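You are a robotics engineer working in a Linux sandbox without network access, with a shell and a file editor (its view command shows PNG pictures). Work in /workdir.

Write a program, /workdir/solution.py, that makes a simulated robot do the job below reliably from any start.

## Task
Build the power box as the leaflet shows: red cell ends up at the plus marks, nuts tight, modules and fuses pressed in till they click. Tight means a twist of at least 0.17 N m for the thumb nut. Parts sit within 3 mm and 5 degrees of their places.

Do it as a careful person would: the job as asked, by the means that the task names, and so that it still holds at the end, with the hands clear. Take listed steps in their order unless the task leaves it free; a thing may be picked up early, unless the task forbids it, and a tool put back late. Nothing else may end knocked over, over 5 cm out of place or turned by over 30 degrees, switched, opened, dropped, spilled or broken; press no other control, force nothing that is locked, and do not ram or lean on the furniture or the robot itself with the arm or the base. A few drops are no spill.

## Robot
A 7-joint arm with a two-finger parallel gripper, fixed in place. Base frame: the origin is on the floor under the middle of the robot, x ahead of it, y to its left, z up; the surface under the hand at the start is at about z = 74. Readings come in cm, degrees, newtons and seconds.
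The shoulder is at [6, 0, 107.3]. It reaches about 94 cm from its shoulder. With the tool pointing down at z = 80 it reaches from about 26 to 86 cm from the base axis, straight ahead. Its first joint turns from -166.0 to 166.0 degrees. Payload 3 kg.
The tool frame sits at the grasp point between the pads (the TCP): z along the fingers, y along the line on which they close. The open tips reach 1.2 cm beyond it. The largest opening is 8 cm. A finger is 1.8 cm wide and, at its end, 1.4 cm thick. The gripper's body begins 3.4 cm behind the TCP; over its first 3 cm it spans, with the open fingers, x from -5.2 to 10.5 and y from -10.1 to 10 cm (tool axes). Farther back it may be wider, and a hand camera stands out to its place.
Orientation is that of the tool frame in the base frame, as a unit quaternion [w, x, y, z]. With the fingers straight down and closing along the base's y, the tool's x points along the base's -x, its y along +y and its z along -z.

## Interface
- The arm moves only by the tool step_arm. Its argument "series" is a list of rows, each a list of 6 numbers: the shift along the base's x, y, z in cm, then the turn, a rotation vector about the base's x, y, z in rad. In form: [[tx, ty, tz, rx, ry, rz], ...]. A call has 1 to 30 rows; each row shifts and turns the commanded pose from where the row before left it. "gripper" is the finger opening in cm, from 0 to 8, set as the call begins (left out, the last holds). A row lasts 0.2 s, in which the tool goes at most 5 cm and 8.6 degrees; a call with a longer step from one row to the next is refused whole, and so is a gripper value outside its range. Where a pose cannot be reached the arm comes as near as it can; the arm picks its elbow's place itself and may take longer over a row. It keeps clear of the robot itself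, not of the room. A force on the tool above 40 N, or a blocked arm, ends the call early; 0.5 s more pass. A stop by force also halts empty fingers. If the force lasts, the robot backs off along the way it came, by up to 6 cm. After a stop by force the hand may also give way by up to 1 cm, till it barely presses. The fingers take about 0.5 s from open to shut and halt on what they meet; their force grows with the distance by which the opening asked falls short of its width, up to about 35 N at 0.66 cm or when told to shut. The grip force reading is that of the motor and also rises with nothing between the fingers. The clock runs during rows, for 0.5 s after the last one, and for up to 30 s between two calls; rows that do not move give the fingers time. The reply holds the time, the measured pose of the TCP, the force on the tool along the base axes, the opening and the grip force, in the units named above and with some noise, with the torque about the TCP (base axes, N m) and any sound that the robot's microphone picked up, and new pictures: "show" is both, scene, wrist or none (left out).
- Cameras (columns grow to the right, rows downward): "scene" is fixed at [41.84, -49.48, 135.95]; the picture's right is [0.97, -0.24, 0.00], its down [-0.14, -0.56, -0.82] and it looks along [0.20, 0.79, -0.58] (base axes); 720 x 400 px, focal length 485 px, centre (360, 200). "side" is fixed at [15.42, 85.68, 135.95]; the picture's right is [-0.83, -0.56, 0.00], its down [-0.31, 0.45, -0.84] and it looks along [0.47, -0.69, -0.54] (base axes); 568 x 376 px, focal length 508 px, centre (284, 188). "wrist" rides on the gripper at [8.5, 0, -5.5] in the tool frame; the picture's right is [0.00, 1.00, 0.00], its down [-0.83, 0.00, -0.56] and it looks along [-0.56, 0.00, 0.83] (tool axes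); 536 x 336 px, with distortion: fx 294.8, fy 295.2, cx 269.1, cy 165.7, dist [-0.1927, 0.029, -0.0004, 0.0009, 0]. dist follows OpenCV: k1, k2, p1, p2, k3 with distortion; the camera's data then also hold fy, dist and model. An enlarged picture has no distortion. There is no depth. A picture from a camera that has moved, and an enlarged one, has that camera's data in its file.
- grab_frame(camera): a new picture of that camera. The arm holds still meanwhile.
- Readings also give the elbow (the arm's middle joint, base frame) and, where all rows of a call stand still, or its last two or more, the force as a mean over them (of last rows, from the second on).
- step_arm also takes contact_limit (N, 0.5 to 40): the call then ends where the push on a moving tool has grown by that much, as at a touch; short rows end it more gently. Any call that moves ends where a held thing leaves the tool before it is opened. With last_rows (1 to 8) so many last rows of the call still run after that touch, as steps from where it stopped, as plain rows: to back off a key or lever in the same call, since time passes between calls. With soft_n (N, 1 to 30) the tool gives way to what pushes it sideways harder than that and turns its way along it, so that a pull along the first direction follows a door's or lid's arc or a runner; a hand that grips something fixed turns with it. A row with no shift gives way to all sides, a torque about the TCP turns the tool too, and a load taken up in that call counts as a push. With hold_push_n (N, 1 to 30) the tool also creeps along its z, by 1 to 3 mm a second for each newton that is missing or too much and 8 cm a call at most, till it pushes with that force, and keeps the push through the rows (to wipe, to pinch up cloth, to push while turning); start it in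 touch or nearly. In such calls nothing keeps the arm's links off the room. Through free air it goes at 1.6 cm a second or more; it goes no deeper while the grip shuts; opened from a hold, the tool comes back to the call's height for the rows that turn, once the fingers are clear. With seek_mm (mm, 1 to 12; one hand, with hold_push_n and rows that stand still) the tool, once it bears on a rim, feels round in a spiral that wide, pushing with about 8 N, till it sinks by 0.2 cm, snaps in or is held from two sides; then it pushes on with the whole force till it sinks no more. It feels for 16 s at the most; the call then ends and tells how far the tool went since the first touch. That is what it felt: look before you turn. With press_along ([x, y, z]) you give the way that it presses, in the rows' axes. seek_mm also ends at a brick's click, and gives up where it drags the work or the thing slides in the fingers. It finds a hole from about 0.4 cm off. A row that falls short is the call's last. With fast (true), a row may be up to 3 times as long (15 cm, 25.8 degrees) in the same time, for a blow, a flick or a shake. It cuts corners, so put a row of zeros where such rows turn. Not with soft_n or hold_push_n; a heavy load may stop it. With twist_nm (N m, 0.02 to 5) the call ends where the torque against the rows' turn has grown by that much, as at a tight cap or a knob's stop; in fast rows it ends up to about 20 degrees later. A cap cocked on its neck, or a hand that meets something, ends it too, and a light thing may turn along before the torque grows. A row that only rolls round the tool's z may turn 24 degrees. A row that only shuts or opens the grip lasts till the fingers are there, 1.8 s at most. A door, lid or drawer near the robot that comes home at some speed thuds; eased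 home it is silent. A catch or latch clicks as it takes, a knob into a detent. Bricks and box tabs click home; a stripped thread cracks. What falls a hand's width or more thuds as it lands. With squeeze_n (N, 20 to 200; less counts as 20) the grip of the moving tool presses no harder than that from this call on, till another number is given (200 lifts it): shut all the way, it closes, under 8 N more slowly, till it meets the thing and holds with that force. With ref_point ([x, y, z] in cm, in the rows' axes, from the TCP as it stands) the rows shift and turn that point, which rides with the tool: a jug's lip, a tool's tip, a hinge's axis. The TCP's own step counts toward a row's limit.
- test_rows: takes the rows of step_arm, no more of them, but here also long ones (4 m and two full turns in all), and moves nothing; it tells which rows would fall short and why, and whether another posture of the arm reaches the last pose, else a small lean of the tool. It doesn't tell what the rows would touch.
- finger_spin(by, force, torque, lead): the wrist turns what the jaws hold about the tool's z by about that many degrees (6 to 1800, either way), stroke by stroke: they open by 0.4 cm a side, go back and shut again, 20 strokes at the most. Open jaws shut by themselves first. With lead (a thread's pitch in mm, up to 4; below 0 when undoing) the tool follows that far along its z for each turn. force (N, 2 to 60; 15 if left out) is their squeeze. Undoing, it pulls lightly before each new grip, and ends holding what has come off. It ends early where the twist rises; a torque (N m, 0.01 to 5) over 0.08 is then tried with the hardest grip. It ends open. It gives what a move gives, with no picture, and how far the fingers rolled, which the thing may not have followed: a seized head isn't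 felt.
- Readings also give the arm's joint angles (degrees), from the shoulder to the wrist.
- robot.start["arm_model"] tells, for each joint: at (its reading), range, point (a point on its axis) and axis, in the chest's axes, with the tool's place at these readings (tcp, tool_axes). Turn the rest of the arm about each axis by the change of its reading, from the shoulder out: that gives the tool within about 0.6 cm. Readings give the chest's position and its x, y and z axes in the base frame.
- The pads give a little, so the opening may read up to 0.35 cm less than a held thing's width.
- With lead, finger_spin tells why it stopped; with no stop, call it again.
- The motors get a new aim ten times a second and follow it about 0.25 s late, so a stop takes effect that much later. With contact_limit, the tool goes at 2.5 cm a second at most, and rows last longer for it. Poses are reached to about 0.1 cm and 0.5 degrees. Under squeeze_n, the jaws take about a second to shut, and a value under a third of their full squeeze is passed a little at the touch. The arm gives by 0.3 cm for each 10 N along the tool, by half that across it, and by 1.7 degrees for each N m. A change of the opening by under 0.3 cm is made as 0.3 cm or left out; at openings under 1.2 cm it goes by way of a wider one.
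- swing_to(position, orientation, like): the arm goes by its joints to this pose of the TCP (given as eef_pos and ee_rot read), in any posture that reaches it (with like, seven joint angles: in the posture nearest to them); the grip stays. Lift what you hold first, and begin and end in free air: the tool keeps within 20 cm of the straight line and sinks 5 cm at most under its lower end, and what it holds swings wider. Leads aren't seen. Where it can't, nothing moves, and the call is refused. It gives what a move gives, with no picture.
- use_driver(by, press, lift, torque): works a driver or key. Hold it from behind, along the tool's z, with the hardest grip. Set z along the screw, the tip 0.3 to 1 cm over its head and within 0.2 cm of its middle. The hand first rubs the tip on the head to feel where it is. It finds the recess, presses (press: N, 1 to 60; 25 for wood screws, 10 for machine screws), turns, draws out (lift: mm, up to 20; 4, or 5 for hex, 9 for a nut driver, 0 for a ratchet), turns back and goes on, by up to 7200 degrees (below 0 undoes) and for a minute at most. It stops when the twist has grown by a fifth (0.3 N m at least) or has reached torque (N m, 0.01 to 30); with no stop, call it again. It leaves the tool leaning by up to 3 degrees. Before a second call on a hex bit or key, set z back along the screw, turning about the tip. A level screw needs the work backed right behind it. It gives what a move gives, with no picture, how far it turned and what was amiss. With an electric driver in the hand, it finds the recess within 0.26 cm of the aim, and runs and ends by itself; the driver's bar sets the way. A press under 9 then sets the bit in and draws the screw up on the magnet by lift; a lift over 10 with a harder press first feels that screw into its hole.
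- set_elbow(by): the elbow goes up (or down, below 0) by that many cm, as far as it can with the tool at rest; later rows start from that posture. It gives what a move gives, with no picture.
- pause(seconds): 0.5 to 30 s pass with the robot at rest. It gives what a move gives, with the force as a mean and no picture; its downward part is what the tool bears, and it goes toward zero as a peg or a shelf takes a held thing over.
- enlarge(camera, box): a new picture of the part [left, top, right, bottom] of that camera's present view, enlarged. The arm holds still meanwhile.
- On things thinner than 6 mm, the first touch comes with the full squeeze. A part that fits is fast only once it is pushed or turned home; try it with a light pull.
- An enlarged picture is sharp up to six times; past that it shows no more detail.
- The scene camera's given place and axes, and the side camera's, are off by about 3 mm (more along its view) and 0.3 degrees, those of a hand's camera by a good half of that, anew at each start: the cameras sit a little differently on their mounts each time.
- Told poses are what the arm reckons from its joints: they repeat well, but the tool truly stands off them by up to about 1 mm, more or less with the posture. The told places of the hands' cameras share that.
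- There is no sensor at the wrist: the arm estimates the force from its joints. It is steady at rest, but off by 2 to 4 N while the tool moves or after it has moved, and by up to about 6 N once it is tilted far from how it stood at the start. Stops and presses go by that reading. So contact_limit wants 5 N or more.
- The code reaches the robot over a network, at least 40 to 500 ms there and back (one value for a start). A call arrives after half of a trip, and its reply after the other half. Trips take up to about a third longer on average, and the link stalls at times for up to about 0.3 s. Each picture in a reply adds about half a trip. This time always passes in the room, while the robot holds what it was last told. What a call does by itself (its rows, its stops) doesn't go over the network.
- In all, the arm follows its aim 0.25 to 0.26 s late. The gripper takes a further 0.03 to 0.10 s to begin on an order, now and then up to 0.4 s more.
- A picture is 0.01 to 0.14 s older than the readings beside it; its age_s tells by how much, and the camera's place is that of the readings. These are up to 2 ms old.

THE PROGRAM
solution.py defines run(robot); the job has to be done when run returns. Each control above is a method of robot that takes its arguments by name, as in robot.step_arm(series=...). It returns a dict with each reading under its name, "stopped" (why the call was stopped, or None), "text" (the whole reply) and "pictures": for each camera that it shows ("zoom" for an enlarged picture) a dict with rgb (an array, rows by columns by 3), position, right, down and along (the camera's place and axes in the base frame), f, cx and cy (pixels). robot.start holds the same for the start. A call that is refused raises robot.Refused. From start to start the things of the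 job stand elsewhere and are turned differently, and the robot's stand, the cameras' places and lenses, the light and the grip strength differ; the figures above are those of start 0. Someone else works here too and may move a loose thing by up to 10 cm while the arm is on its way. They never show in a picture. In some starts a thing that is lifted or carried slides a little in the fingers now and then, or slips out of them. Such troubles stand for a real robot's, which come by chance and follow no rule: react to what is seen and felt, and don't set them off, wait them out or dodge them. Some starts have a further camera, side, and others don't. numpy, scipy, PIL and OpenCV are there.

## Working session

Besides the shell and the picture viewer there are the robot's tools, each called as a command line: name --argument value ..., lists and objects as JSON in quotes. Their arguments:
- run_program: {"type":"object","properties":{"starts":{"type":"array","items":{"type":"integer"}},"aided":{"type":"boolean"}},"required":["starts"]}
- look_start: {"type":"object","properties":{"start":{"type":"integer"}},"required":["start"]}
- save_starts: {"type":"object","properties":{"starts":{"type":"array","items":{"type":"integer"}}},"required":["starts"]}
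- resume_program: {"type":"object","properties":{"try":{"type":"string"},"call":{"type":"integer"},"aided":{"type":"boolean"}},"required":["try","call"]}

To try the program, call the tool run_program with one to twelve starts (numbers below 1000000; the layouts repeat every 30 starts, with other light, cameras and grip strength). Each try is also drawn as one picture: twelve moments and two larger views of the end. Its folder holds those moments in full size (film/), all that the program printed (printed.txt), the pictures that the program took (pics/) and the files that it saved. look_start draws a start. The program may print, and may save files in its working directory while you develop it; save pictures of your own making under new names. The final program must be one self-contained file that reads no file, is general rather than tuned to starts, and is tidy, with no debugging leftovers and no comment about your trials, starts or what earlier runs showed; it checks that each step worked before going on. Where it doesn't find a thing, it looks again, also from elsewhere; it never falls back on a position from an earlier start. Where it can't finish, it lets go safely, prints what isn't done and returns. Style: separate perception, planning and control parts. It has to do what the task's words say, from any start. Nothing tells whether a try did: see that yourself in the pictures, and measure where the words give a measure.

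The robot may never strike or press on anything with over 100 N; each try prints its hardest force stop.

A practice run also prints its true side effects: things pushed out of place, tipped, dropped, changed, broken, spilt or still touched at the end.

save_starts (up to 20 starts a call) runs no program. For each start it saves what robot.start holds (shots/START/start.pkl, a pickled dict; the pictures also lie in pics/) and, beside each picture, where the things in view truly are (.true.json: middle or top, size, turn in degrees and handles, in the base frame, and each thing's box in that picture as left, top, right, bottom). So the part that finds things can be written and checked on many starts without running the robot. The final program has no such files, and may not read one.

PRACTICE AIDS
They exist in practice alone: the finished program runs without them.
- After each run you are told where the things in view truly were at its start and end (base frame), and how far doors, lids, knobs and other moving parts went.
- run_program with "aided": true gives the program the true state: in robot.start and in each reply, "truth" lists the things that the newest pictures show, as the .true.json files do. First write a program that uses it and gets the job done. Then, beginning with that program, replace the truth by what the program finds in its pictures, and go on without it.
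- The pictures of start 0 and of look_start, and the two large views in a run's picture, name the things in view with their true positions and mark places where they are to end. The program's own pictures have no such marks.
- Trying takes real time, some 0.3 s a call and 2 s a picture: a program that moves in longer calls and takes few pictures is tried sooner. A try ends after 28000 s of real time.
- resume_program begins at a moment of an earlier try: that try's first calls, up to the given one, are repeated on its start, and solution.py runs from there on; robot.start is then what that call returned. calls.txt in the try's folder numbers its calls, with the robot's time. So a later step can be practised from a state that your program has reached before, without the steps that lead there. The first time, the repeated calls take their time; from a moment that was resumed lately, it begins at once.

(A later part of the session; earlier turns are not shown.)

```bash
cd /workdir; cat src/50_kinematics.py src/55_room.py src/60_transfers.py
```

```text
# ======================================================================================
# Planning: the arm's joints
# ======================================================================================

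DOWNWARD = pose(rotation=np.diag([-1.0, 1.0, -1.0]))


def aimed(yaw, pitch=0.0):
    """The tool pointing down, turned by yaw; a positive pitch lowers the camera's side."""
    return turn(Z, yaw) @ turn(Y, -pitch) @ DOWNWARD


class Kinematics:
    """Predicts the joint angles with which the arm holds a pose or follows a path."""

    def __init__(self, model, chest):
        self.home = np.array(model["at"], float)
        self.low, self.high = np.array(model["range"], float).T
        self.points = np.array(model["point"], float) + chest
        self.axes = np.array([unit(a) for a in model["axis"]])
        self.cross = np.array([np.cross(np.eye(3), a) for a in self.axes])
        self.squared = self.cross @ self.cross
        self.tool = pose(np.add(model["tcp"], chest), Rotation.from_matrix(np.array(model["tool_axes"]).T).as_matrix())

    def chain(self, joints):
        """The tool's pose, and a point on each joint's axis and that axis."""
        angles = np.radians(joints - self.home)[:, None, None]
        turns = np.eye(3) + np.sin(angles) * self.cross + (1 - np.cos(angles)) * self.squared
        rotation, offset, points, axes = np.eye(3), np.zeros(3), np.empty((7, 3)), np.empty((7, 3))
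        for i in range(7):
            points[i], axes[i] = rotation @ self.points[i] + offset, rotation @ self.axes[i]
            rotation = rotation @ turns[i]
            offset = points[i] - rotation @ self.points[i]
        return pose(offset, rotation) @ self.tool, points, axes

    def margin(self, joints):
        """Degrees to the nearest joint limit; a nearly straight elbow counts as one."""
        return min((joints - self.low).min(), (self.high - joints).min(), joints[3] - 30.0)

    def solve(self, goal, joints, rounds=6, relax=False):
        """Joint angles for a pose by the least change; with relax the elbow seeks an easy place."""
        for left in range(rounds, 0, -1):
            tool, points, axes = self.chain(joints)
            error = difference(tool, goal) * (0.01, 0.01, 0.01, 0.3, 0.3, 0.3)
            size = np.linalg.norm(error)
            if size < 3e-4 and not (relax and left > rounds / 3):
                return joints
            slopes = np.vstack([0.01 * np.cross(axes, tool[:3, 3] - points).T, 0.3 * axes.T])
            solver = slopes.T @ np.linalg.inv(slopes @ slopes.T + 1e-4 * np.eye(6))
            step = np.degrees(solver @ error) * min(1.0, 0.12 / max(size, 1e-9))
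            if relax and left > rounds / 3:
                pull = np.clip(self.low + 35 - joints, 0, None) - np.clip(joints - self.high + 35, 0, None)
                pull[2] -= 0.5 * joints[2]
                pull[4] -= 0.1 * joints[4]
                step += np.clip(pull - solver @ (slopes @ pull), -10, 10)
            joints = np.clip(joints + np.clip(step, -25, 25), self.low, self.high)
        return None

    def posture(self, goal):
        """An easy posture for a pose, clear of the joint limits, or None."""
        wrist = goal[:3, 3] - 21.0 * goal[:3, 2]
        level = turn(np.cross(goal[:3, 2], -Z) + 1e-9 * X, angle_between(goal[:3, 2], -Z)) @ goal
        roll = heading(wrist) - heading(-level[:3, 0])
        middle = (self.low[6] + self.high[6]) / 2
        seed = np.array([heading(wrist), 15.0, 0.0, 115.0, 0.0, 50.0, middle + wrapped(roll - middle)])
        joints = self.solve(goal, np.clip(seed, self.low, self.high), 24, relax=True)
        return joints if joints is not None and self.margin(joints) > 6.0 else None

    def follow(self, path, joints):
        """The joint angles along a path of poses, or None where the arm would not get through."""
        track = []
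        for goal in path:
            before, joints = joints, self.solve(goal, joints)
            if joints is None or self.margin(joints) < min(3.0, self.margin(before)) or np.abs(joints - before).max() > 35:
                return None
            track.append(joints)
        return track

    def wrist_balls(self, joints):
        """Balls (centre, radius) that cover the wrist and the forearm."""
        tool, points, axes = self.chain(joints)
        wrist, forearm, side = points[5], axes[4], axes[5]
        return [(tool[:3, 3] - 21.5 * tool[:3, 2], 6.2), (wrist - 1.0 * side, 6.0), (wrist + 6.5 * side, 6.5),
                (wrist - 10 * forearm + 7 * side, 6.5), (wrist - 20 * forearm + 3 * side, 8.0)]

# ======================================================================================
# Planning: free space
# ======================================================================================

HAND_POINTS = surface_points(HAND, 0.7)
HAND_POINTS = HAND_POINTS[HAND_POINTS[:, 2] > -16.0]
FINGER_POINTS = surface_points(finger_solids(0.0)[2:], 0.22)
HAND_CORNERS, FINGER_CORNERS = [np.vstack([solid.vertices for solid in solids]) for solids in (HAND, finger_solids(0.0))]
BALL_POINTS = np.array([unit(v) for v in itertools.product((-2, -1, 0, 1, 2), (-2, -1, 0, 1, 2), (-2, -1, 0)) if any(v)])


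def finger_points(gap):
    one = FINGER_POINTS + (0.0, gap / 2, 0.0)
    return np.vstack([one, one * (1, -1, 1)])


class Room:
    """Maps of how high things stand on the table, each widened by one of the margins."""

    STEP, LOW, HIGH = 0.125, np.array([15.0, -85.0]), np.array([125.0, 95.0])
    MARGINS = (0.125, 0.25, 0.5, 1.0, 1.75)

    def __init__(self, scene, *without):
        self.table = scene.table
        self.shape = ((self.HIGH - self.LOW) / self.STEP).astype(int)
        height = np.zeros(self.shape, np.float32)
        for part in scene.parts:
            for solid in part.kind.body if part not in without and part is not scene.held else ():
                self.add(height, solid, part.pose)
        self.maps, done = [], 0
        for margin in self.MARGINS:
            for done in range(done + 1, round(margin / self.STEP) + 1):
                height = cv2.dilate(height, cv2.getStructuringElement(cv2.MORPH_RECT if done % 2 else cv2.MORPH_CROSS, (3, 3)))
            self.maps.append(height + np.float32(margin))

    def cells(self, points):
        return np.clip(((points[:, :2] - self.LOW) / self.STEP + 0.5).astype(int), 0, self.shape - 1)

    def add(self, height, solid, where):
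        cells = self.cells(apply(where, solid.vertices))
        window = tuple(slice(a, b + 1) for a, b in zip(cells.min(0), cells.max(0)))
        grid = np.mgrid[window].reshape(2, -1).T * self.STEP + self.LOW
        sky = np.r_[grid.mean(0), 1e4]
        rays = np.c_[grid - sky[:2], np.full(len(grid), -sky[2])]
        top = sky[2] * (1 - solid.entry(apply(inverse(where), sky), rays @ where[:3, :3]))
        height[window] = np.maximum(height[window], top.reshape(height[window].shape))

    def margin(self, points):
        """The widest margin that the points keep from every thing."""
        cells = self.cells(points)
        flat = cells[:, 0] * self.shape[1] + cells[:, 1]
        for margin, heights in zip(self.MARGINS[::-1], self.maps[::-1]):
            if (heights.ravel()[flat] < points[:, 2]).all():
                return margin
        return 0.0

    def clearance(self, tool, gap):
        """The fingers' margin from things; the rest of the hand has to keep twice as much."""
        fingers, hand = apply(tool, finger_points(gap)), apply(tool, HAND_POINTS)
        if fingers[:, 2].min() < self.table + 0.05 or hand[:, 2].min() < self.table + 0.4:
            return 0.0
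        wide = self.margin(hand)
        return min(self.margin(fingers), wide if wide > 1.5 else wide / 2) if wide > 0.3 else 0.0

    def takes_wrist(self, balls):
        points = np.vstack([centre + radius * BALL_POINTS for centre, radius in balls])
        return points[:, 2].min() > self.table + 1.0 and self.margin(points) >= 1.0

    def open_ground(self, spots):
        """How far each spot lies from the nearest thing."""
        free = cv2.distanceTransform((self.maps[0] < self.table).astype(np.uint8), cv2.DIST_L2, 5)
        return free[tuple(self.cells(spots).T)] * self.STEP


# ======================================================================================
# Planning: grasps and transfers
# ======================================================================================

AROUND = [turn(Z, a)[:3, 0] for a in range(0, 180, 15)]

# For each kind: the axes on which the fingers may close, its width there, and the heights on
# its own z at which the middle of the pads may lie.
GRIPS = {
    CELL: [(AROUND, 3.2, (0.7, 1.2, 3.5, 5.8, 6.3)), ([Z], 7.0, (3.5,))],
    LINK: [([X], 1.8, (0.9,)), ([Y], 2.8, (1.25, 1.6)), ([Y], 6.6, (0.12,)), ([Z], 1.3, (0.65,))],
    PLATE: [([Y], 3.6, (0.5,)), ([Z], 1.0, (0.5,))],
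    NUT: [(AROUND, 2.45, (1.15,))],
    USB: [(AROUND, 3.6, (3.5,))],
    LAMP: [(AROUND, 3.6, (3.5,))],
    **{fuse: [([X], 0.9, (3.0,)), ([Y], 2.9, (3.05,)), ([Z], 3.4, (1.7,))] for fuse in FUSES},
}
UPRIGHT_ONLY, SLIGHT_TILTS = (0,), (0, -6, 6, -12, 12, -18, 18, -24, 24)
ALL_TILTS = SLIGHT_TILTS + (30, -36, 36, -42, 42, -48, 48)
POST_GRIP = (POST_X[1], 0.0, 10.1)   # where the finger tips are when they hold the case by a post
SAFE_HEIGHT = 20.0               # of the TCP over the table, for swings
FINGER_ROOM = 0.15               # between the lowest corner of a finger and the table


class Grasp:
    """A pose of the tool round a part, with the part's width and the opening to come in with."""

    def __init__(self, tool, hold, width, opening, cost=0.0, joints=None):
        self.tool, self.hold, self.width, self.opening = tool, hold, width, opening
        self.cost, self.joints = cost, joints


class Transfer:
    """A grasp, the pose that the part is to get, and the posture and path for the way there."""

    def __init__(self, grasp, target, joints, path):
        self.grasp, self.target, self.joints, self.path = grasp, target, joints, path


class Drag:
    """The pose and posture in which the fingers take hold of a thing on the table, and the step to slide it by."""

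    def __init__(self, tool, joints, step):
        self.tool, self.joints, self.step = tool, joints, step


def pitch_of(tool):
    return np.degrees(np.arctan2(-tool[2, 0], -tool[2, 2]))


def yaw_of(tool):
    return heading(tool[:3, 1]) - 90.0


def tightness(clearance):
    return 1.0 / clearance


def lowest(poses, points):
    """The height of the lowest of the points, at one pose or at each of several."""
    return (poses[..., 2, :3] @ points.T).min(-1) + poses[..., 2, 3]


def table_lift(tools, table):
    """How much higher the tool has to be for the fingers to clear the table."""
    return np.maximum(0.0, table + FINGER_ROOM - lowest(tools, FINGER_CORNERS))


def fits_round(kind, hold, width):
    """Whether the palm stays off a part, and the fingers touch it nowhere but with their pads."""
    fingers = apply(hold, finger_points(width + 0.3)[::3])
    return (apply(inverse(hold), kind.corners)[:, 2].min() > -2.9
            and all(solid.distance(fingers).min() > 0.08 for solid in kind.body))


def grasps(kind, where, room, tilts):
    """The grasps of a part at a pose that keep clear of the table and of other things."""
    found, ground = [], lowest(where, kind.corners)
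    ground += 0.15 * (ground > room.table + 1.0)
    for axes, width, heights in GRIPS[kind]:
        level = [axis for axis in (where[:3, :3] @ a for a in axes) if abs(axis[2]) < 0.135]
        for axis, side, pitch, height in itertools.product(level, (-90, 90), tilts, heights):
            tool = pose(apply(where, height * Z), aimed(heading(axis) + side, pitch)[:3, :3]) @ shift(z=-PAD_MIDDLE)
            lift = table_lift(tool, ground)
            tool = raised(tool, lift)
            hold = inverse(where) @ tool
            if lift > 0.85 or lowest(tool, HAND_CORNERS) < room.table + 0.4 or not fits_round(kind, hold, width):
                continue
            options = [(tightness(min(room.clearance(tool, width + slack), slack / 2) + 1e-6), -slack)
                       for slack in (2.0, 1.2, 0.8) if width + slack <= 8.0]
            cost, slack = min(options)
            if cost < 5.0:
                lever = np.linalg.norm((apply(where, kind.middle) - tool[:3, 3])[:2])
                found.append(Grasp(tool, hold, width, width - slack, cost + 0.3 * lever))
    return found


class Planner:
    """Finds transfers that the arm can make without touching anything on the way.

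    With 'variety' above zero it strays from the cheapest grasp, so that a failed one is not tried over and over.
    """

    def __init__(self, kinematics):
        self.kinematics, self.variety, self.chance = kinematics, 0.0, np.random.default_rng(0)

    def roll(self, tool):
        """The last joint's angle, roughly, and the tool's yaw unwrapped to go with it."""
        bearing = heading(tool[:3, 3] - 21.0 * tool[:3, 2])
        middle = (self.kinematics.low[6] + self.kinematics.high[6]) / 2
        off = wrapped(bearing - yaw_of(tool) - middle)
        return off, bearing - middle - off

    def strain(self, tool):
        """A cost for poses near the end of the wrist's roll, and for leaning ones."""
        return max(0.0, abs(self.roll(tool)[0]) - 110.0) / 15.0 + (pitch_of(tool) / 35.0) ** 2

    def level_path(self, start, end, level):
        """Up from one pose to a level, across with the wrist turning, and down to another."""
        a, b = [np.r_[t[:2, 3], self.roll(t)[1], pitch_of(t)] for t in (start, end)]
        count = int(max(1, np.ceil(np.linalg.norm(b[:2] - a[:2]) / 3.0), np.ceil(np.linalg.norm(b[2:] - a[2:]) / 7.0)))
        across = [shift(x, y, level) @ aimed(yaw, pitch) for x, y, yaw, pitch in np.linspace(a, b, count + 1)]
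        return between(start, across[0], 2.0, 7.0), across[1:], between(across[-1], end, 3.0, 7.0)

    def carry(self, kind, hold, width, start, end, room):
        """The lowest path on which the hand and the part in it clear all things."""
        load = apply(inverse(hold), kind.points[::3])
        for level in max(start[2, 3] + 2.0, end[2, 3]) + np.arange(0.0, 16.0, 1.0):
            up, across, down = self.level_path(start, end, level)
            way = [p for a, b in zip([up[-1]] + across, across) for p in between(a, b, 1.6, 7.5)]
            if all(room.clearance(p, width) >= 0.5 and room.margin(apply(p, load)) >= 0.5
                   and apply(p, load)[:, 2].min() > room.table + 0.8 for p in way):
                return up + across + down
        return None

    def passes(self, path, joints, room):
        """The posture at the end of a path along which the arm stays clear of its limits and of things; or None."""
        track = self.kinematics.follow(path, joints)
        clear = (track is not None and min(map(self.kinematics.margin, track)) > 6.0
                 and all(room.takes_wrist(self.kinematics.wrist_balls(q)) for q in track[::3] + track[-1:]))
        return track[-1] if clear else None

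    def overhead(self, goal, joints, room):
        """The pose at a safe height over a goal with its posture, given a posture near the goal; or None."""
        above = raised(goal, max(0.0, room.table + SAFE_HEIGHT - goal[2, 3]))
        track = self.kinematics.follow(between(self.kinematics.chain(joints)[0], above, 3.0, 7.0), joints)
        return track and (above, track[-1])

    def hover(self, tool, gap, room):
        """The pose from which the camera checks a part just before the hand takes it."""
        backed_off = raised(tool @ shift(z=-3.0), 3.0)
        return backed_off if room.clearance(backed_off, gap) >= 0.5 else raised(tool, 6.0)

    def entered(self, tool, gap, room):
        """A posture for a pose that the hand can come down to from a safe height; or None."""
        joints = self.kinematics.posture(tool)
        return joints if joints is not None and self.overhead(self.hover(tool, gap, room), joints, room) else None

    def transfer(self, kind, options, targets, room, rise, most_tilt=65.0):
        """The cheapest feasible transfer by one of the grasps to one of the poses of the part.

        The path ends with the part 'rise' above its target.
        """
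        targets, known, ranked = np.array(targets), {}, []
        for grasp in options:
            places, whim = targets @ grasp.hold, self.variety * self.chance.random()
            fitting = (np.abs(places[:, 2, 1]) < 0.06) & (-places[:, 2, 2] > np.cos(np.radians(most_tilt)))
            drops = table_lift(places[fitting], room.table)
            clear = (drops < 1.0) & (lowest(places[fitting], HAND_CORNERS) + drops > room.table + 0.4)
            for target, place, drop in zip(targets[fitting][clear], places[fitting][clear], drops[clear]):
                place = raised(place, drop)
                key = tuple(np.r_[place[:3, 3] * 10, place[:3, :3].ravel() * 30, grasp.width * 10].round())
                if key not in known:
                    known[key] = room.clearance(place, grasp.width + 0.6)
                if known[key] > 0.0:
                    spin = abs(self.roll(place)[0] - self.roll(grasp.tool)[0])
                    cost = grasp.cost + 0.5 * tightness(known[key]) + self.strain(grasp.tool) + self.strain(place)
                    cost += spin / 150.0 + 10.0 * drop
                    ranked.append((cost + whim, len(ranked), grasp, target, place))
        postures, tried = {grasp: grasp.joints for grasp in options if grasp.joints is not None}, 0
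        for _, _, grasp, target, place in sorted(ranked):
            if grasp not in postures:
                postures[grasp] = self.entered(grasp.tool, grasp.opening, room)
            key = place.round(1).tobytes()
            if postures[grasp] is not None and key not in postures:
                postures[key] = self.kinematics.posture(place)
            if postures[grasp] is None or postures[key] is None:
                continue
            path = self.carry(kind, grasp.hold, grasp.width, grasp.tool, raised(place, rise), room)
            joints = self.passes(path + between(path[-1], place, 3.0, 7.0), postures[grasp], room) if path else None
            if joints is not None and self.overhead(raised(place, 1.0), joints, room):
                return Transfer(grasp, target, postures[grasp], path)
            tried += 1
            if tried == 25:
                break
        return None

    def swings_clear(self, start, end, gap, room):
        """Whether the hand stays well away from things while the joints turn evenly."""
        for joints in np.linspace(start, end, int(np.abs(end - start).max() / 6.0) + 2)[1:-1]:
            tool = raised(self.kinematics.chain(joints)[0], -1.5)
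            if room.clearance(tool, gap) < 1.5 or not room.takes_wrist(self.kinematics.wrist_balls(joints)):
                return False
        return True

    def easy_posture(self, tool, gap, room, least):
        """A posture for a pose in which the hand keeps a clearance and the arm has room to move."""
        if room.clearance(tool, gap) < least:
            return None
        joints = self.kinematics.posture(tool)
        if joints is None or self.kinematics.margin(joints) < 10.0 or not room.takes_wrist(self.kinematics.wrist_balls(joints)):
            return None
        return joints

    def viewpoints(self, target, distance, room, turns, pitches):
        """Tool poses and postures from which the camera sees a point over the fingers; one for each turn."""
        for yaw in turns:
            for pitch in pitches:
                tool = aimed(0.5 * heading(target) + yaw, pitch)
                camera = tool @ MOUNT
                sight = unit(camera[:3, :3] @ (0.0, -0.14, 1.0))
                reach = max(distance, (room.table + SAFE_HEIGHT + camera[2, 3] - target[2]) / -sight[2])
                tool[:3, 3] = target - reach * sight - camera[:3, 3]
                joints = self.easy_posture(tool, 8.0, room, 1.75)
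                if joints is not None:
                    yield tool, joints
                    break

    def touch(self, top, room, step=np.zeros(3)):
        """A way to set the shut finger tips on a point and slide them by a step; upright where that is in reach."""
        yaws = sorted(range(-120, 121, 15), key=abs)
        for tilts, least in itertools.product((SLIGHT_TILTS[:1], SLIGHT_TILTS[1:]), (1.0, 0.5, 0.25)):
            for pitch, yaw in itertools.product(tilts, yaws):
                tool = pose(top, aimed(heading(top) + 45.0 + yaw, pitch)[:3, :3]) @ shift(z=-TIP)
                way = between(tool, shift(*step) @ tool, 1.0, 7.0)
                if all(room.clearance(p, 0.0) >= least for p in way):
                    joints = self.easy_posture(tool, 0.0, room, least)
                    if (joints is not None and self.passes(way, joints, room) is not None
                            and self.entered(tool, 0.0, room) is not None):
                        return Drag(tool, joints, step)
        return None
```

```bash
cd /workdir; cat src/65_steps.py src/70_arm.py src/75_lookout.py
```

```text
# ======================================================================================
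# Planning: the build, and the way of each part to its seat
# ======================================================================================

class Seat:
    """Where a part belongs, in the case's frame.

    The hand brings it from 'rise' above to 'proud' above that place; there it drops in, or is pressed or screwed.
    """

    def __init__(self, name, kind, place, proud, rise):
        self.name, self.kind, self.place, self.proud, self.rise = name, kind, place, proud, rise
        self.rest = kind.rests[0 if place[2, 2] > 0 else 1]

    def targets(self, case):
        return [case @ shift(z=self.proud) @ self.place @ turn(Z, yaw) for yaw in range(0, 360, self.kind.period or 15)]


def build_steps(plus_wells):
    """The leaflet's steps in their order; within a step the order is free."""
    cell_top = WELL_FLOOR + CELL_LENGTH
    plate_bottom = cell_top + LINK_HEIGHT
    cells = [Seat("a cell with its red end up", CELL, shift(*well, WELL_FLOOR), 0.7, 3.2) if well in plus_wells else
             Seat("a cell with its red end down", CELL, shift(*well, cell_top) @ UPSIDE_DOWN, 0.7, 3.2) for well in WELLS]
    return [cells,
            [Seat("a copper link", LINK, shift(x, 0, cell_top), 0.0, 4.0) for x in POST_X],
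            [Seat("the clamp plate", PLATE, shift(np.mean(POST_X), 0, plate_bottom), 0.0, 2.7)],
            [Seat("a thumb nut", NUT, shift(x, 0, plate_bottom + PLATE_HEIGHT), 0.6, 1.2) for x in POST_X],
            [Seat("the " + kind.name, kind, shift(*MODULE_HOLES[kind.name], DECK - MODULE_STEM), 1.15, 2.8) for kind in (USB, LAMP)],
            [Seat("the " + kind.name, kind, shift(*FUSE_SLOTS[kind.name], 2.5), 0.6, 2.3) for kind in FUSES]]


def quarter_turns(where, rest):
    """How many quarter turns of its own z lie between a part's pose and a way of resting."""
    return round(abs(np.degrees(np.arccos(np.clip(where[2, 2], -1, 1)) - np.arccos(np.clip(rest[2, 2], -1, 1)))) / 90)


def leaning(kind, rest, lean):
    """The poses that lean away from a rest by an angle, and from which the part falls back into it."""
    def tipped(axis, angle):
        return kind.resting(turn(axis, angle) @ rest)

    def height(axis, angle):
        return apply(tipped(axis, angle), kind.middle)[2]

    axes = [rest[:3, :3] @ axis for axis in (X, -X, Y, -Y)]
    return [tipped(a, lean) for a in axes if abs(a[2]) < 0.1 and height(a, 1.3 * lean) > height(a, 1.2 * lean)] if lean else [rest]


class Strategy:
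    """Chooses the next transfer: to the seat, or first to a free spot to turn the part or make room."""

    STAGING_RISE = 1.5

    def __init__(self, planner, scene):
        self.planner, self.scene = planner, scene

    def spots(self, room, near, kind, keep_off=0.0):
        """Free places on the table between the things, near a point but some way off it; the best first."""
        grid = np.mgrid[40:76:2.0, -60:70:2.0].reshape(2, -1).T
        away, off, free = np.linalg.norm(grid, axis=1), np.linalg.norm(grid - near[:2], axis=1), room.open_ground(grid)
        cost = 0.08 * off + 0.05 * np.abs(away - 60.0) - np.minimum(free - kind.radius, 5.0)
        fitting = self.scene.on_table(grid) & (away > 45.0) & (away < 74.0) & (free > kind.radius + 1.0) & (off >= keep_off)
        chosen = []
        for spot in grid[fitting][np.argsort(cost[fitting])]:
            if len(chosen) < 6 and all(np.linalg.norm(spot - other) > 7.0 for other in chosen):
                chosen.append(spot)
        return chosen

    def at_spot(self, spot, rest, yaws=range(0, 360, 15)):
        return [shift(*spot, self.scene.table) @ turn(Z, yaw) @ rest for yaw in yaws]

    def to_seat(self, seat, where, room):
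        for tilts in (UPRIGHT_ONLY, SLIGHT_TILTS) if quarter_turns(where, seat.rest) == 0 else ():
            options = grasps(seat.kind, where, room, tilts)
            found = self.planner.transfer(seat.kind, options, seat.targets(self.scene.case.pose), room, seat.rise, 26.0)
            if found:
                return found
        return None

    def to_turn(self, seat, where, room, spots, leans):
        """A transfer that sets the part down a quarter turn nearer to the way it has to sit, or leaning towards that."""
        kind, left = seat.kind, quarter_turns(where, seat.rest)
        options = grasps(kind, where, room, ALL_TILTS)
        rests = [rest @ turn(Z, roll) for rest in kind.rests if quarter_turns(rest, seat.rest) == left - 1
                 for roll in (range(0, 360, 180 if kind.period else 15) if abs(rest[2, 2]) < 0.5 else (0,))]
        for lean in leans if options else ():
            poses = [where for rest in rests for where in leaning(kind, rest, lean)]
            for spot in spots if poses else ():
                found = self.planner.transfer(kind, options, [t for p in poses for t in self.at_spot(spot, p)], room, self.STAGING_RISE)
                if found:
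                    return found
        return None

    def to_open_ground(self, kind, where, room, spots, useful=lambda target, spot: True):
        """A transfer that sets the part down elsewhere as it lies, at a pose that is of use."""
        options = grasps(kind, where, room, ALL_TILTS)
        for spot in spots if options else ():
            yaws = list(range(0, 360, 30))
            while yaws:
                targets = self.at_spot(spot, kind.resting(where), yaws)
                found = self.planner.transfer(kind, options, targets, room, self.STAGING_RISE)
                if found is None:
                    break
                if useful(found.target, spot):
                    return found
                yaws.pop(int(np.argmin([apart(found.target, target)[1] for target in targets])))
        return None

    def to_free_spot(self, grasp, rest):
        """A transfer that sets the held part down."""
        part, room = self.scene.held, Room(self.scene)
        for spot in self.spots(room, part.middle, part.kind):
            found = self.planner.transfer(part.kind, [grasp], self.at_spot(spot, rest), room, self.STAGING_RISE, 75.0)
            if found:
                return found
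        raise Trouble(f"there is no room to set the {part.kind.name} down")

    def by_hand(self, seat, where, room):
        """A part's next transfer, and whether that ends at the seat."""
        found = self.to_seat(seat, where, room)
        if found:
            return found, True
        spots = self.spots(room, where[:3, 3], seat.kind)
        for leans in ((0,), (12, 24, 36)):
            def useful(target, spot):
                return self.to_seat(seat, target, room) or self.to_turn(seat, target, room, [spot], leans)

            found = self.to_turn(seat, where, room, spots, leans) or self.to_open_ground(seat.kind, where, room, spots[:3], useful)
            if found:
                break
        return found, False

    def drag_clear(self, part, seat):
        """A slide over the table that brings a low part to where it can be picked up, or at least into the open."""
        room = Room(self.scene, part)
        top = np.r_[part.middle[:2], apply(part.pose, part.kind.corners)[:, 2].max()]
        if top[2] > self.scene.table + 3.3:
            return None
        body = part.middle + (apply(part.pose, part.kind.points) - part.middle) * (0.9, 0.9, 1.0)
        ways = [part.pose[:3, 2], -part.pose[:3, 2]] if part.kind is CELL else [turn(Z, a)[:3, 0] for a in range(0, 360, 15)]

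        def cost(step):
            end = (top + step)[None, :2]
            return 0.25 * np.linalg.norm(step) + 0.1 * np.linalg.norm(end) - min(room.open_ground(end)[0], 11.0)

        steps = []
        for way in ways:
            for length in np.arange(1.0, 12.5):
                blocked = room.margin(body + length * way + 0.6 * Z) < min(0.25 * (length - 1), 0.5) + 0.01
                if blocked or not self.scene.on_table((top + length * way)[None, :2])[0]:
                    break
                if length % 3 == 0:
                    steps.append(length * way)
        drags = []
        for step in sorted(steps, key=cost)[:12]:
            drag = self.planner.touch(top, room, step)
            if drag and self.by_hand(seat, shift(*step) @ part.pose, room)[0]:
                return part, drag
            drags += [drag] if drag and cost(step) < cost(0 * step) else []
        return (part, drags[0]) if drags else None

    def out_of_the_way(self, part, point, distance):
        """A transfer that sets a part down at a distance from a point."""
        room = Room(self.scene, part)
        found = self.to_open_ground(part.kind, part.pose, room, self.spots(room, point, part.kind, distance))
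        return found and (part, found)

    def move_neighbour(self, part, seat):
        """A transfer of the loose part that keeps the hand from another."""
        others = [p for p in self.scene.parts if p is not part and p.seat is None and p.kind in GRIPS]
        for other in sorted(others, key=lambda p: np.linalg.norm(p.middle - part.middle))[:3]:
            if self.by_hand(seat, part.pose, Room(self.scene, part, other))[0]:
                found = self.out_of_the_way(other, part.middle, 14.0)
                if found:
                    return found
        return None

    def in_the_way(self, step):
        """The things that the case would run into if it slid by a step."""
        scene, found = self.scene, []
        for part in scene.parts:
            points = apply(part.pose, part.kind.points)
            points = np.vstack([points - share * step for share in (0.5, 1.0)])
            flat = apply(inverse(scene.case.pose), points[points[:, 2] < scene.table + DECK]) * (1, 1, 0)
            if part.seat is None and part is not scene.case and (CASE.body[0].distance(flat) < 1.0).any():
                found.append(part)
        return found

    def move_case(self, part, seat):
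        """A pull at a post that slides the case away from a part close behind it, or first a transfer that clears its way."""
        scene, start = self.scene, self.scene.case.pose
        away = heading(scene.case.middle - part.middle)
        steps = [length * turn(Z, away + angle)[:3, 0] for length in (4.5, 9.0) for angle in (0, 25, -25, 50, -50)]
        for step in sorted(steps, key=lambda step: len(self.in_the_way(step)) + np.linalg.norm(step) + 0.1 * step[0]):
            others = self.in_the_way(step)
            if any(p.kind not in GRIPS for p in others) or any(p.kind is PLATE for p in scene.built()):
                continue
            scene.place_case(shift(*step) @ start)
            helps = self.by_hand(seat, part.pose, Room(scene, part, *others))[0]
            scene.place_case(start)
            if helps and others:
                found = self.out_of_the_way(others[0], scene.case.middle + step, CASE.radius + others[0].kind.radius)
            elif helps:
                found = self.planner.touch(apply(start, POST_GRIP), Room(scene, scene.case, *scene.built()), step)
                found = found and (scene.case, found)
            if helps and found:
                return found
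        return None

    def next_move(self, part, seat):
        """The thing to move now, its transfer or drag, and whether that ends at the seat."""
        found, home = self.by_hand(seat, part.pose, Room(self.scene, part))
        if found:
            return part, found, home
        found = self.move_neighbour(part, seat) or self.drag_clear(part, seat) or self.move_case(part, seat)
        if not found:
            raise Trouble(f"the hand cannot get at the {part.kind.name}")
        return *found, False


# ======================================================================================
# Control: the arm, the gripper and the wrist camera
# ======================================================================================

STILL = [0.0] * 6


class Arm:
    """Drives the robot and keeps its latest readings. Moves start from the measured pose."""

    def __init__(self, robot):
        self.robot = robot
        self.kinematics = Kinematics(robot.start["arm_model"], np.array(robot.start["chest position"]))
        self.lens = robot.start["pictures"]["wrist"]
        self.frame = np.array(self.lens["rgb"].shape[1::-1])
        self.gain, self.mounting, self.clicks = None, np.eye(4), 0
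        self.read(robot.start)

    def read(self, reply):
        w, x, y, z = reply["ee_rot"]
        self.tool = pose(reply["eef_pos"], Rotation.from_quat([x, y, z, w]).as_matrix())
        self.joints = np.array(reply["joint angles"], float)
        self.gap, self.force = reply["finger_gap"], np.array(reply["ft_force"], float)
        self.stopped, self.text = reply["stopped"], reply["text"]
        self.clicks += any(line.startswith("heard") and ("snap" in line or "click" in line) for line in self.text.splitlines())

    def steps(self, rows, **options):
        """Runs rows of shifts and turns; says whether they all ran."""
        for first in range(0, len(rows), 30):
            self.read(self.robot.step_arm(series=[[float(v) for v in row] for row in rows[first:first + 30]], **options))
            if self.stopped:
                return False
        return True

    def follow(self, path, **options):
        """Goes through poses, in straight rows from each to the next."""
        poses = [self.tool]
        for goal in path:
            poses += between(poses[-1], goal, 4.5, 8.2)
        return self.steps([difference(a, b) for a, b in zip(poses, poses[1:])], **options)

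    def move(self, goal, length=4.0, **options):
        return self.follow(between(self.tool, goal, length, 7.5), **options)

    def lower(self, goal, length, limit, slack, **options):
        """Moves to a pose till the tool bears on something; says whether it came within 'slack' of it.

        The force reading wanders, so a stop is believed only when a second try gets no farther.
        """
        left = np.inf
        while not self.move(goal, length, contact_limit=limit, **options) and apart(self.tool, goal)[0] > slack:
            before, left = left, apart(self.tool, goal)[0]
            if left > before - 0.3:
                break
        return apart(self.tool, goal)[0] <= slack

    def swing(self, goal, joints):
        x, y, z, w = Rotation.from_matrix(goal[:3, :3]).as_quat().tolist()
        self.read(self.robot.swing_to(position=goal[:3, 3].tolist(), orientation=[w, x, y, z], like=joints.tolist()))
        if apart(self.tool, goal)[0] > 1.0:
            raise Trouble("the arm did not get to where it was sent")

    def grip(self, opening):
        self.steps([STILL] * (2 + int(abs(opening - self.gap) > 1.5)), gripper=float(np.clip(opening, 0.0, 8.0)))

    def spin(self, torque):
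        """Screws down what is between the jaws; says whether the twist rose to the torque."""
        for _ in range(4):
            self.read(self.robot.finger_spin(by=900, force=15, torque=torque, lead=1.0))
            if "rose to the torque" in self.text or "hold nothing" in self.text:
                break
        return "rose to the torque" in self.text

    def lens_pixels(self, points):
        """Where points fall in the wrist camera's own, distorted picture."""
        local = apply(inverse(self.tool @ MOUNT @ self.mounting), points)
        flat = np.clip(local[:, :2] / np.maximum(local[:, 2:], 0.5), -1.3, 1.3)
        squared = (flat ** 2).sum(1, keepdims=True)
        k1, k2 = self.lens["dist"][:2]
        return self.lens["f"] * flat * (1 + k1 * squared + k2 * squared ** 2) + (self.lens["cx"], self.lens["cy"])

    def picture(self, centre, width):
        """An enlarged wrist picture, 'width' pixels of the camera's own wide."""
        size = np.clip(width, self.frame[0] / 6, self.frame[0]) * self.frame / self.frame[0]
        low = np.clip(np.asarray(centre) - size / 2, 0, self.frame - size)
        picture = self.robot.enlarge(camera="wrist", box=[int(v) for v in np.r_[low, low + size]])["pictures"]["zoom"]
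        if self.gain is None:
            self.gain = white_balance(picture["rgb"])
        return View(picture, self.gap, self.gain, self.mounting)

    def picture_of(self, points):
        """The most enlarged wrist picture that holds these points."""
        pixels = np.clip(self.lens_pixels(np.asarray(points, float)), 0, self.frame)
        low, high = pixels.min(0), pixels.max(0)
        return self.picture((low + high) / 2, ((high - low + 6) * self.frame[0] / self.frame).max())

    def picture_ahead(self):
        """All that the wrist camera sees over the finger tips."""
        rows = self.lens_pixels(apply(self.tool, [(0.9, 0.0, TIP)]))[0, 1]
        return self.picture((self.frame[0] / 2, rows / 2), rows * self.frame[0] / self.frame[1])


# ======================================================================================
# Control: getting about and looking round
# ======================================================================================

class Lookout:
    """Takes the hand from place to place, high over the things, and keeps the scene up to date."""

    TURNS = (0, 50, -50, 100, -100, 25, -25, 75, -75)
    PITCHES = (-15, -5, 5, 15, 25, 35)

    def __init__(self, arm, planner, scene):
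        self.arm, self.planner, self.scene = arm, planner, scene
        self.not_found = []

    def rise(self):
        left = self.scene.table + SAFE_HEIGHT + CELL_LENGTH * bool(self.scene.held) - self.arm.tool[2, 3]
        if left > 0.5:
            self.arm.move(raised(self.arm.tool, left))

    def travel(self, goal, joints, gap=None):
        """Goes up, swings over to above a pose, and comes down to it gently. 'joints' is a posture near it."""
        arm, room = self.arm, Room(self.scene)
        overhead = self.planner.overhead(goal, joints, room)
        if not overhead:
            raise Trouble("the arm cannot come down there from above")
        self.rise()
        if not self.planner.swings_clear(arm.joints, overhead[1], arm.gap, room):
            for end in (arm.tool, overhead[0]):
                drawn_in = pose(np.r_[52.0 * unit(end[:2, 3]), self.scene.table + 34.0], aimed(yaw_of(end))[:3, :3])
                posture = arm.kinematics.posture(drawn_in)
                if posture is not None:
                    arm.swing(drawn_in, posture)
        arm.swing(*overhead)
        self.scene.track(arm.tool)
        if gap is not None and not arm.lower(goal, 2.0, 12, 0.5, gripper=float(gap)):
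            raise Trouble("the hand met something on its way down")

    def face(self, point, distance, first=0, part=None):
        """Turns the camera on a point, from the side from which a part there shows best."""
        standing = part and part.kind in FUSES and abs(part.pose[2, 2]) > 0.9
        slant = 2 if standing or part and first % 2 else 0
        found, turns, pitches = [], np.roll(self.TURNS, -first), np.roll(self.PITCHES, -slant)
        for tool, joints in self.planner.viewpoints(point, distance, Room(self.scene), turns, pitches):
            found.append((self.scene.hidden_share(part, (tool @ MOUNT)[:3, 3]) if part else 0.0, tool, joints))
            if found[-1][0] < 0.08:
                break
        if found:
            self.travel(*min(found, key=lambda entry: round(entry[0], 1))[1:])
        return bool(found)

    def look_at(self, point, distance, first=0, part=None):
        if self.face(point, distance, first, part):
            self.scene.update(self.arm.picture_ahead())

    def examine(self, part, first):
        """Looks at a part and all round it; returns it as it is now, or None if it is gone."""
        scene = self.scene
        self.look_at(part.middle, 26.0, first, part)
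        part = scene.nearest(part.kind, part.middle, 5.0)
        if part and part.kind in [USB, NUT] + FUSES:
            scene.update(self.arm.picture_of(part.surroundings(2.2)), doubted=part)
            return scene.nearest(part.kind, part.middle, 3.0)
        return part

    def find_case(self):
        for y, first in itertools.product((10.0, 45.0, -30.0), (0, 1)):
            if self.face(np.array([68.0, y, self.scene.table]), 50.0, first):
                self.scene.update(self.arm.picture(self.arm.frame / 2, self.arm.frame[0]))
            if self.scene.of(CASE) and self.scene.of(LEAFLET):
                break
        if not self.scene.of(CASE):
            raise Trouble("the case is nowhere to be seen")

    def calibrate(self):
        """Finds how the camera sits on the hand and how high the table is; returns the plus wells."""
        arm, scene, pads, views = self.arm, self.scene, [], []
        arm.grip(2.0)
        for first in (0, 3, 4):
            if self.face(scene.case.middle - 1.3 * Z, 30.0, first):
                views.append(arm.picture_of(apply(scene.case.pose, CASE.body[1].vertices * (1.1, 1.15, 1.0))))
                if len(pads) < 2:
                    pads.append((arm.picture_of(apply(arm.tool, [(1.2, y, z) for y in (-3.2, 3.2) for z in (-0.8, 1.6)])), arm.gap))
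        if not views:
            raise Trouble("the case is out of reach")
        start = settled(views[0], CASE, scene.case.pose, scene.bodies(views[0], scene.case), 0.8)[0]
        arm.mounting, case, support = calibrate(pads, [(view, scene.bodies(view, scene.case)) for view in views], start)
        LOG.append(('calibrated', (case, support)))
        for part in scene.parts:
            part.pose = raised(part.pose, case[2, 3] - scene.table)
        scene.table = case[2, 3]
        scene.place_case(case)
        return plus_wells(views, case)

    def search(self, needed):
        """Looks for the missing things: first where any vanished, then all over the table, then from other sides."""
        scene = self.scene
        tiles = [np.array([x, scene.case.middle[1] + y, scene.table]) for x, y in
                 ((76, 0), (76, 33), (48, 33), (48, 0), (48, -33), (76, -33))]
        looks = [(point, 36.0, 0) for point in scene.vanished[::-1][:2]] + [(tile, 41.0, 0) for tile in tiles]
        looks += [(point, 30.0, side) for point in scene.vanished[::-1][:2] for side in (3, 4)]
        looks += [(tile + (3.0 * side, 9.0 * side, 0), 36.0, 1 + (side < 0)) for side in (1, -1) for tile in tiles]
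        for point, distance, first in looks:
            if all(kind in self.not_found and kind not in needed for kind in scene.missing()):
                break
            self.look_at(point, distance, first)
        scene.vanished, self.not_found = [], scene.missing()
        if CASE in self.not_found:
            self.find_case()
```

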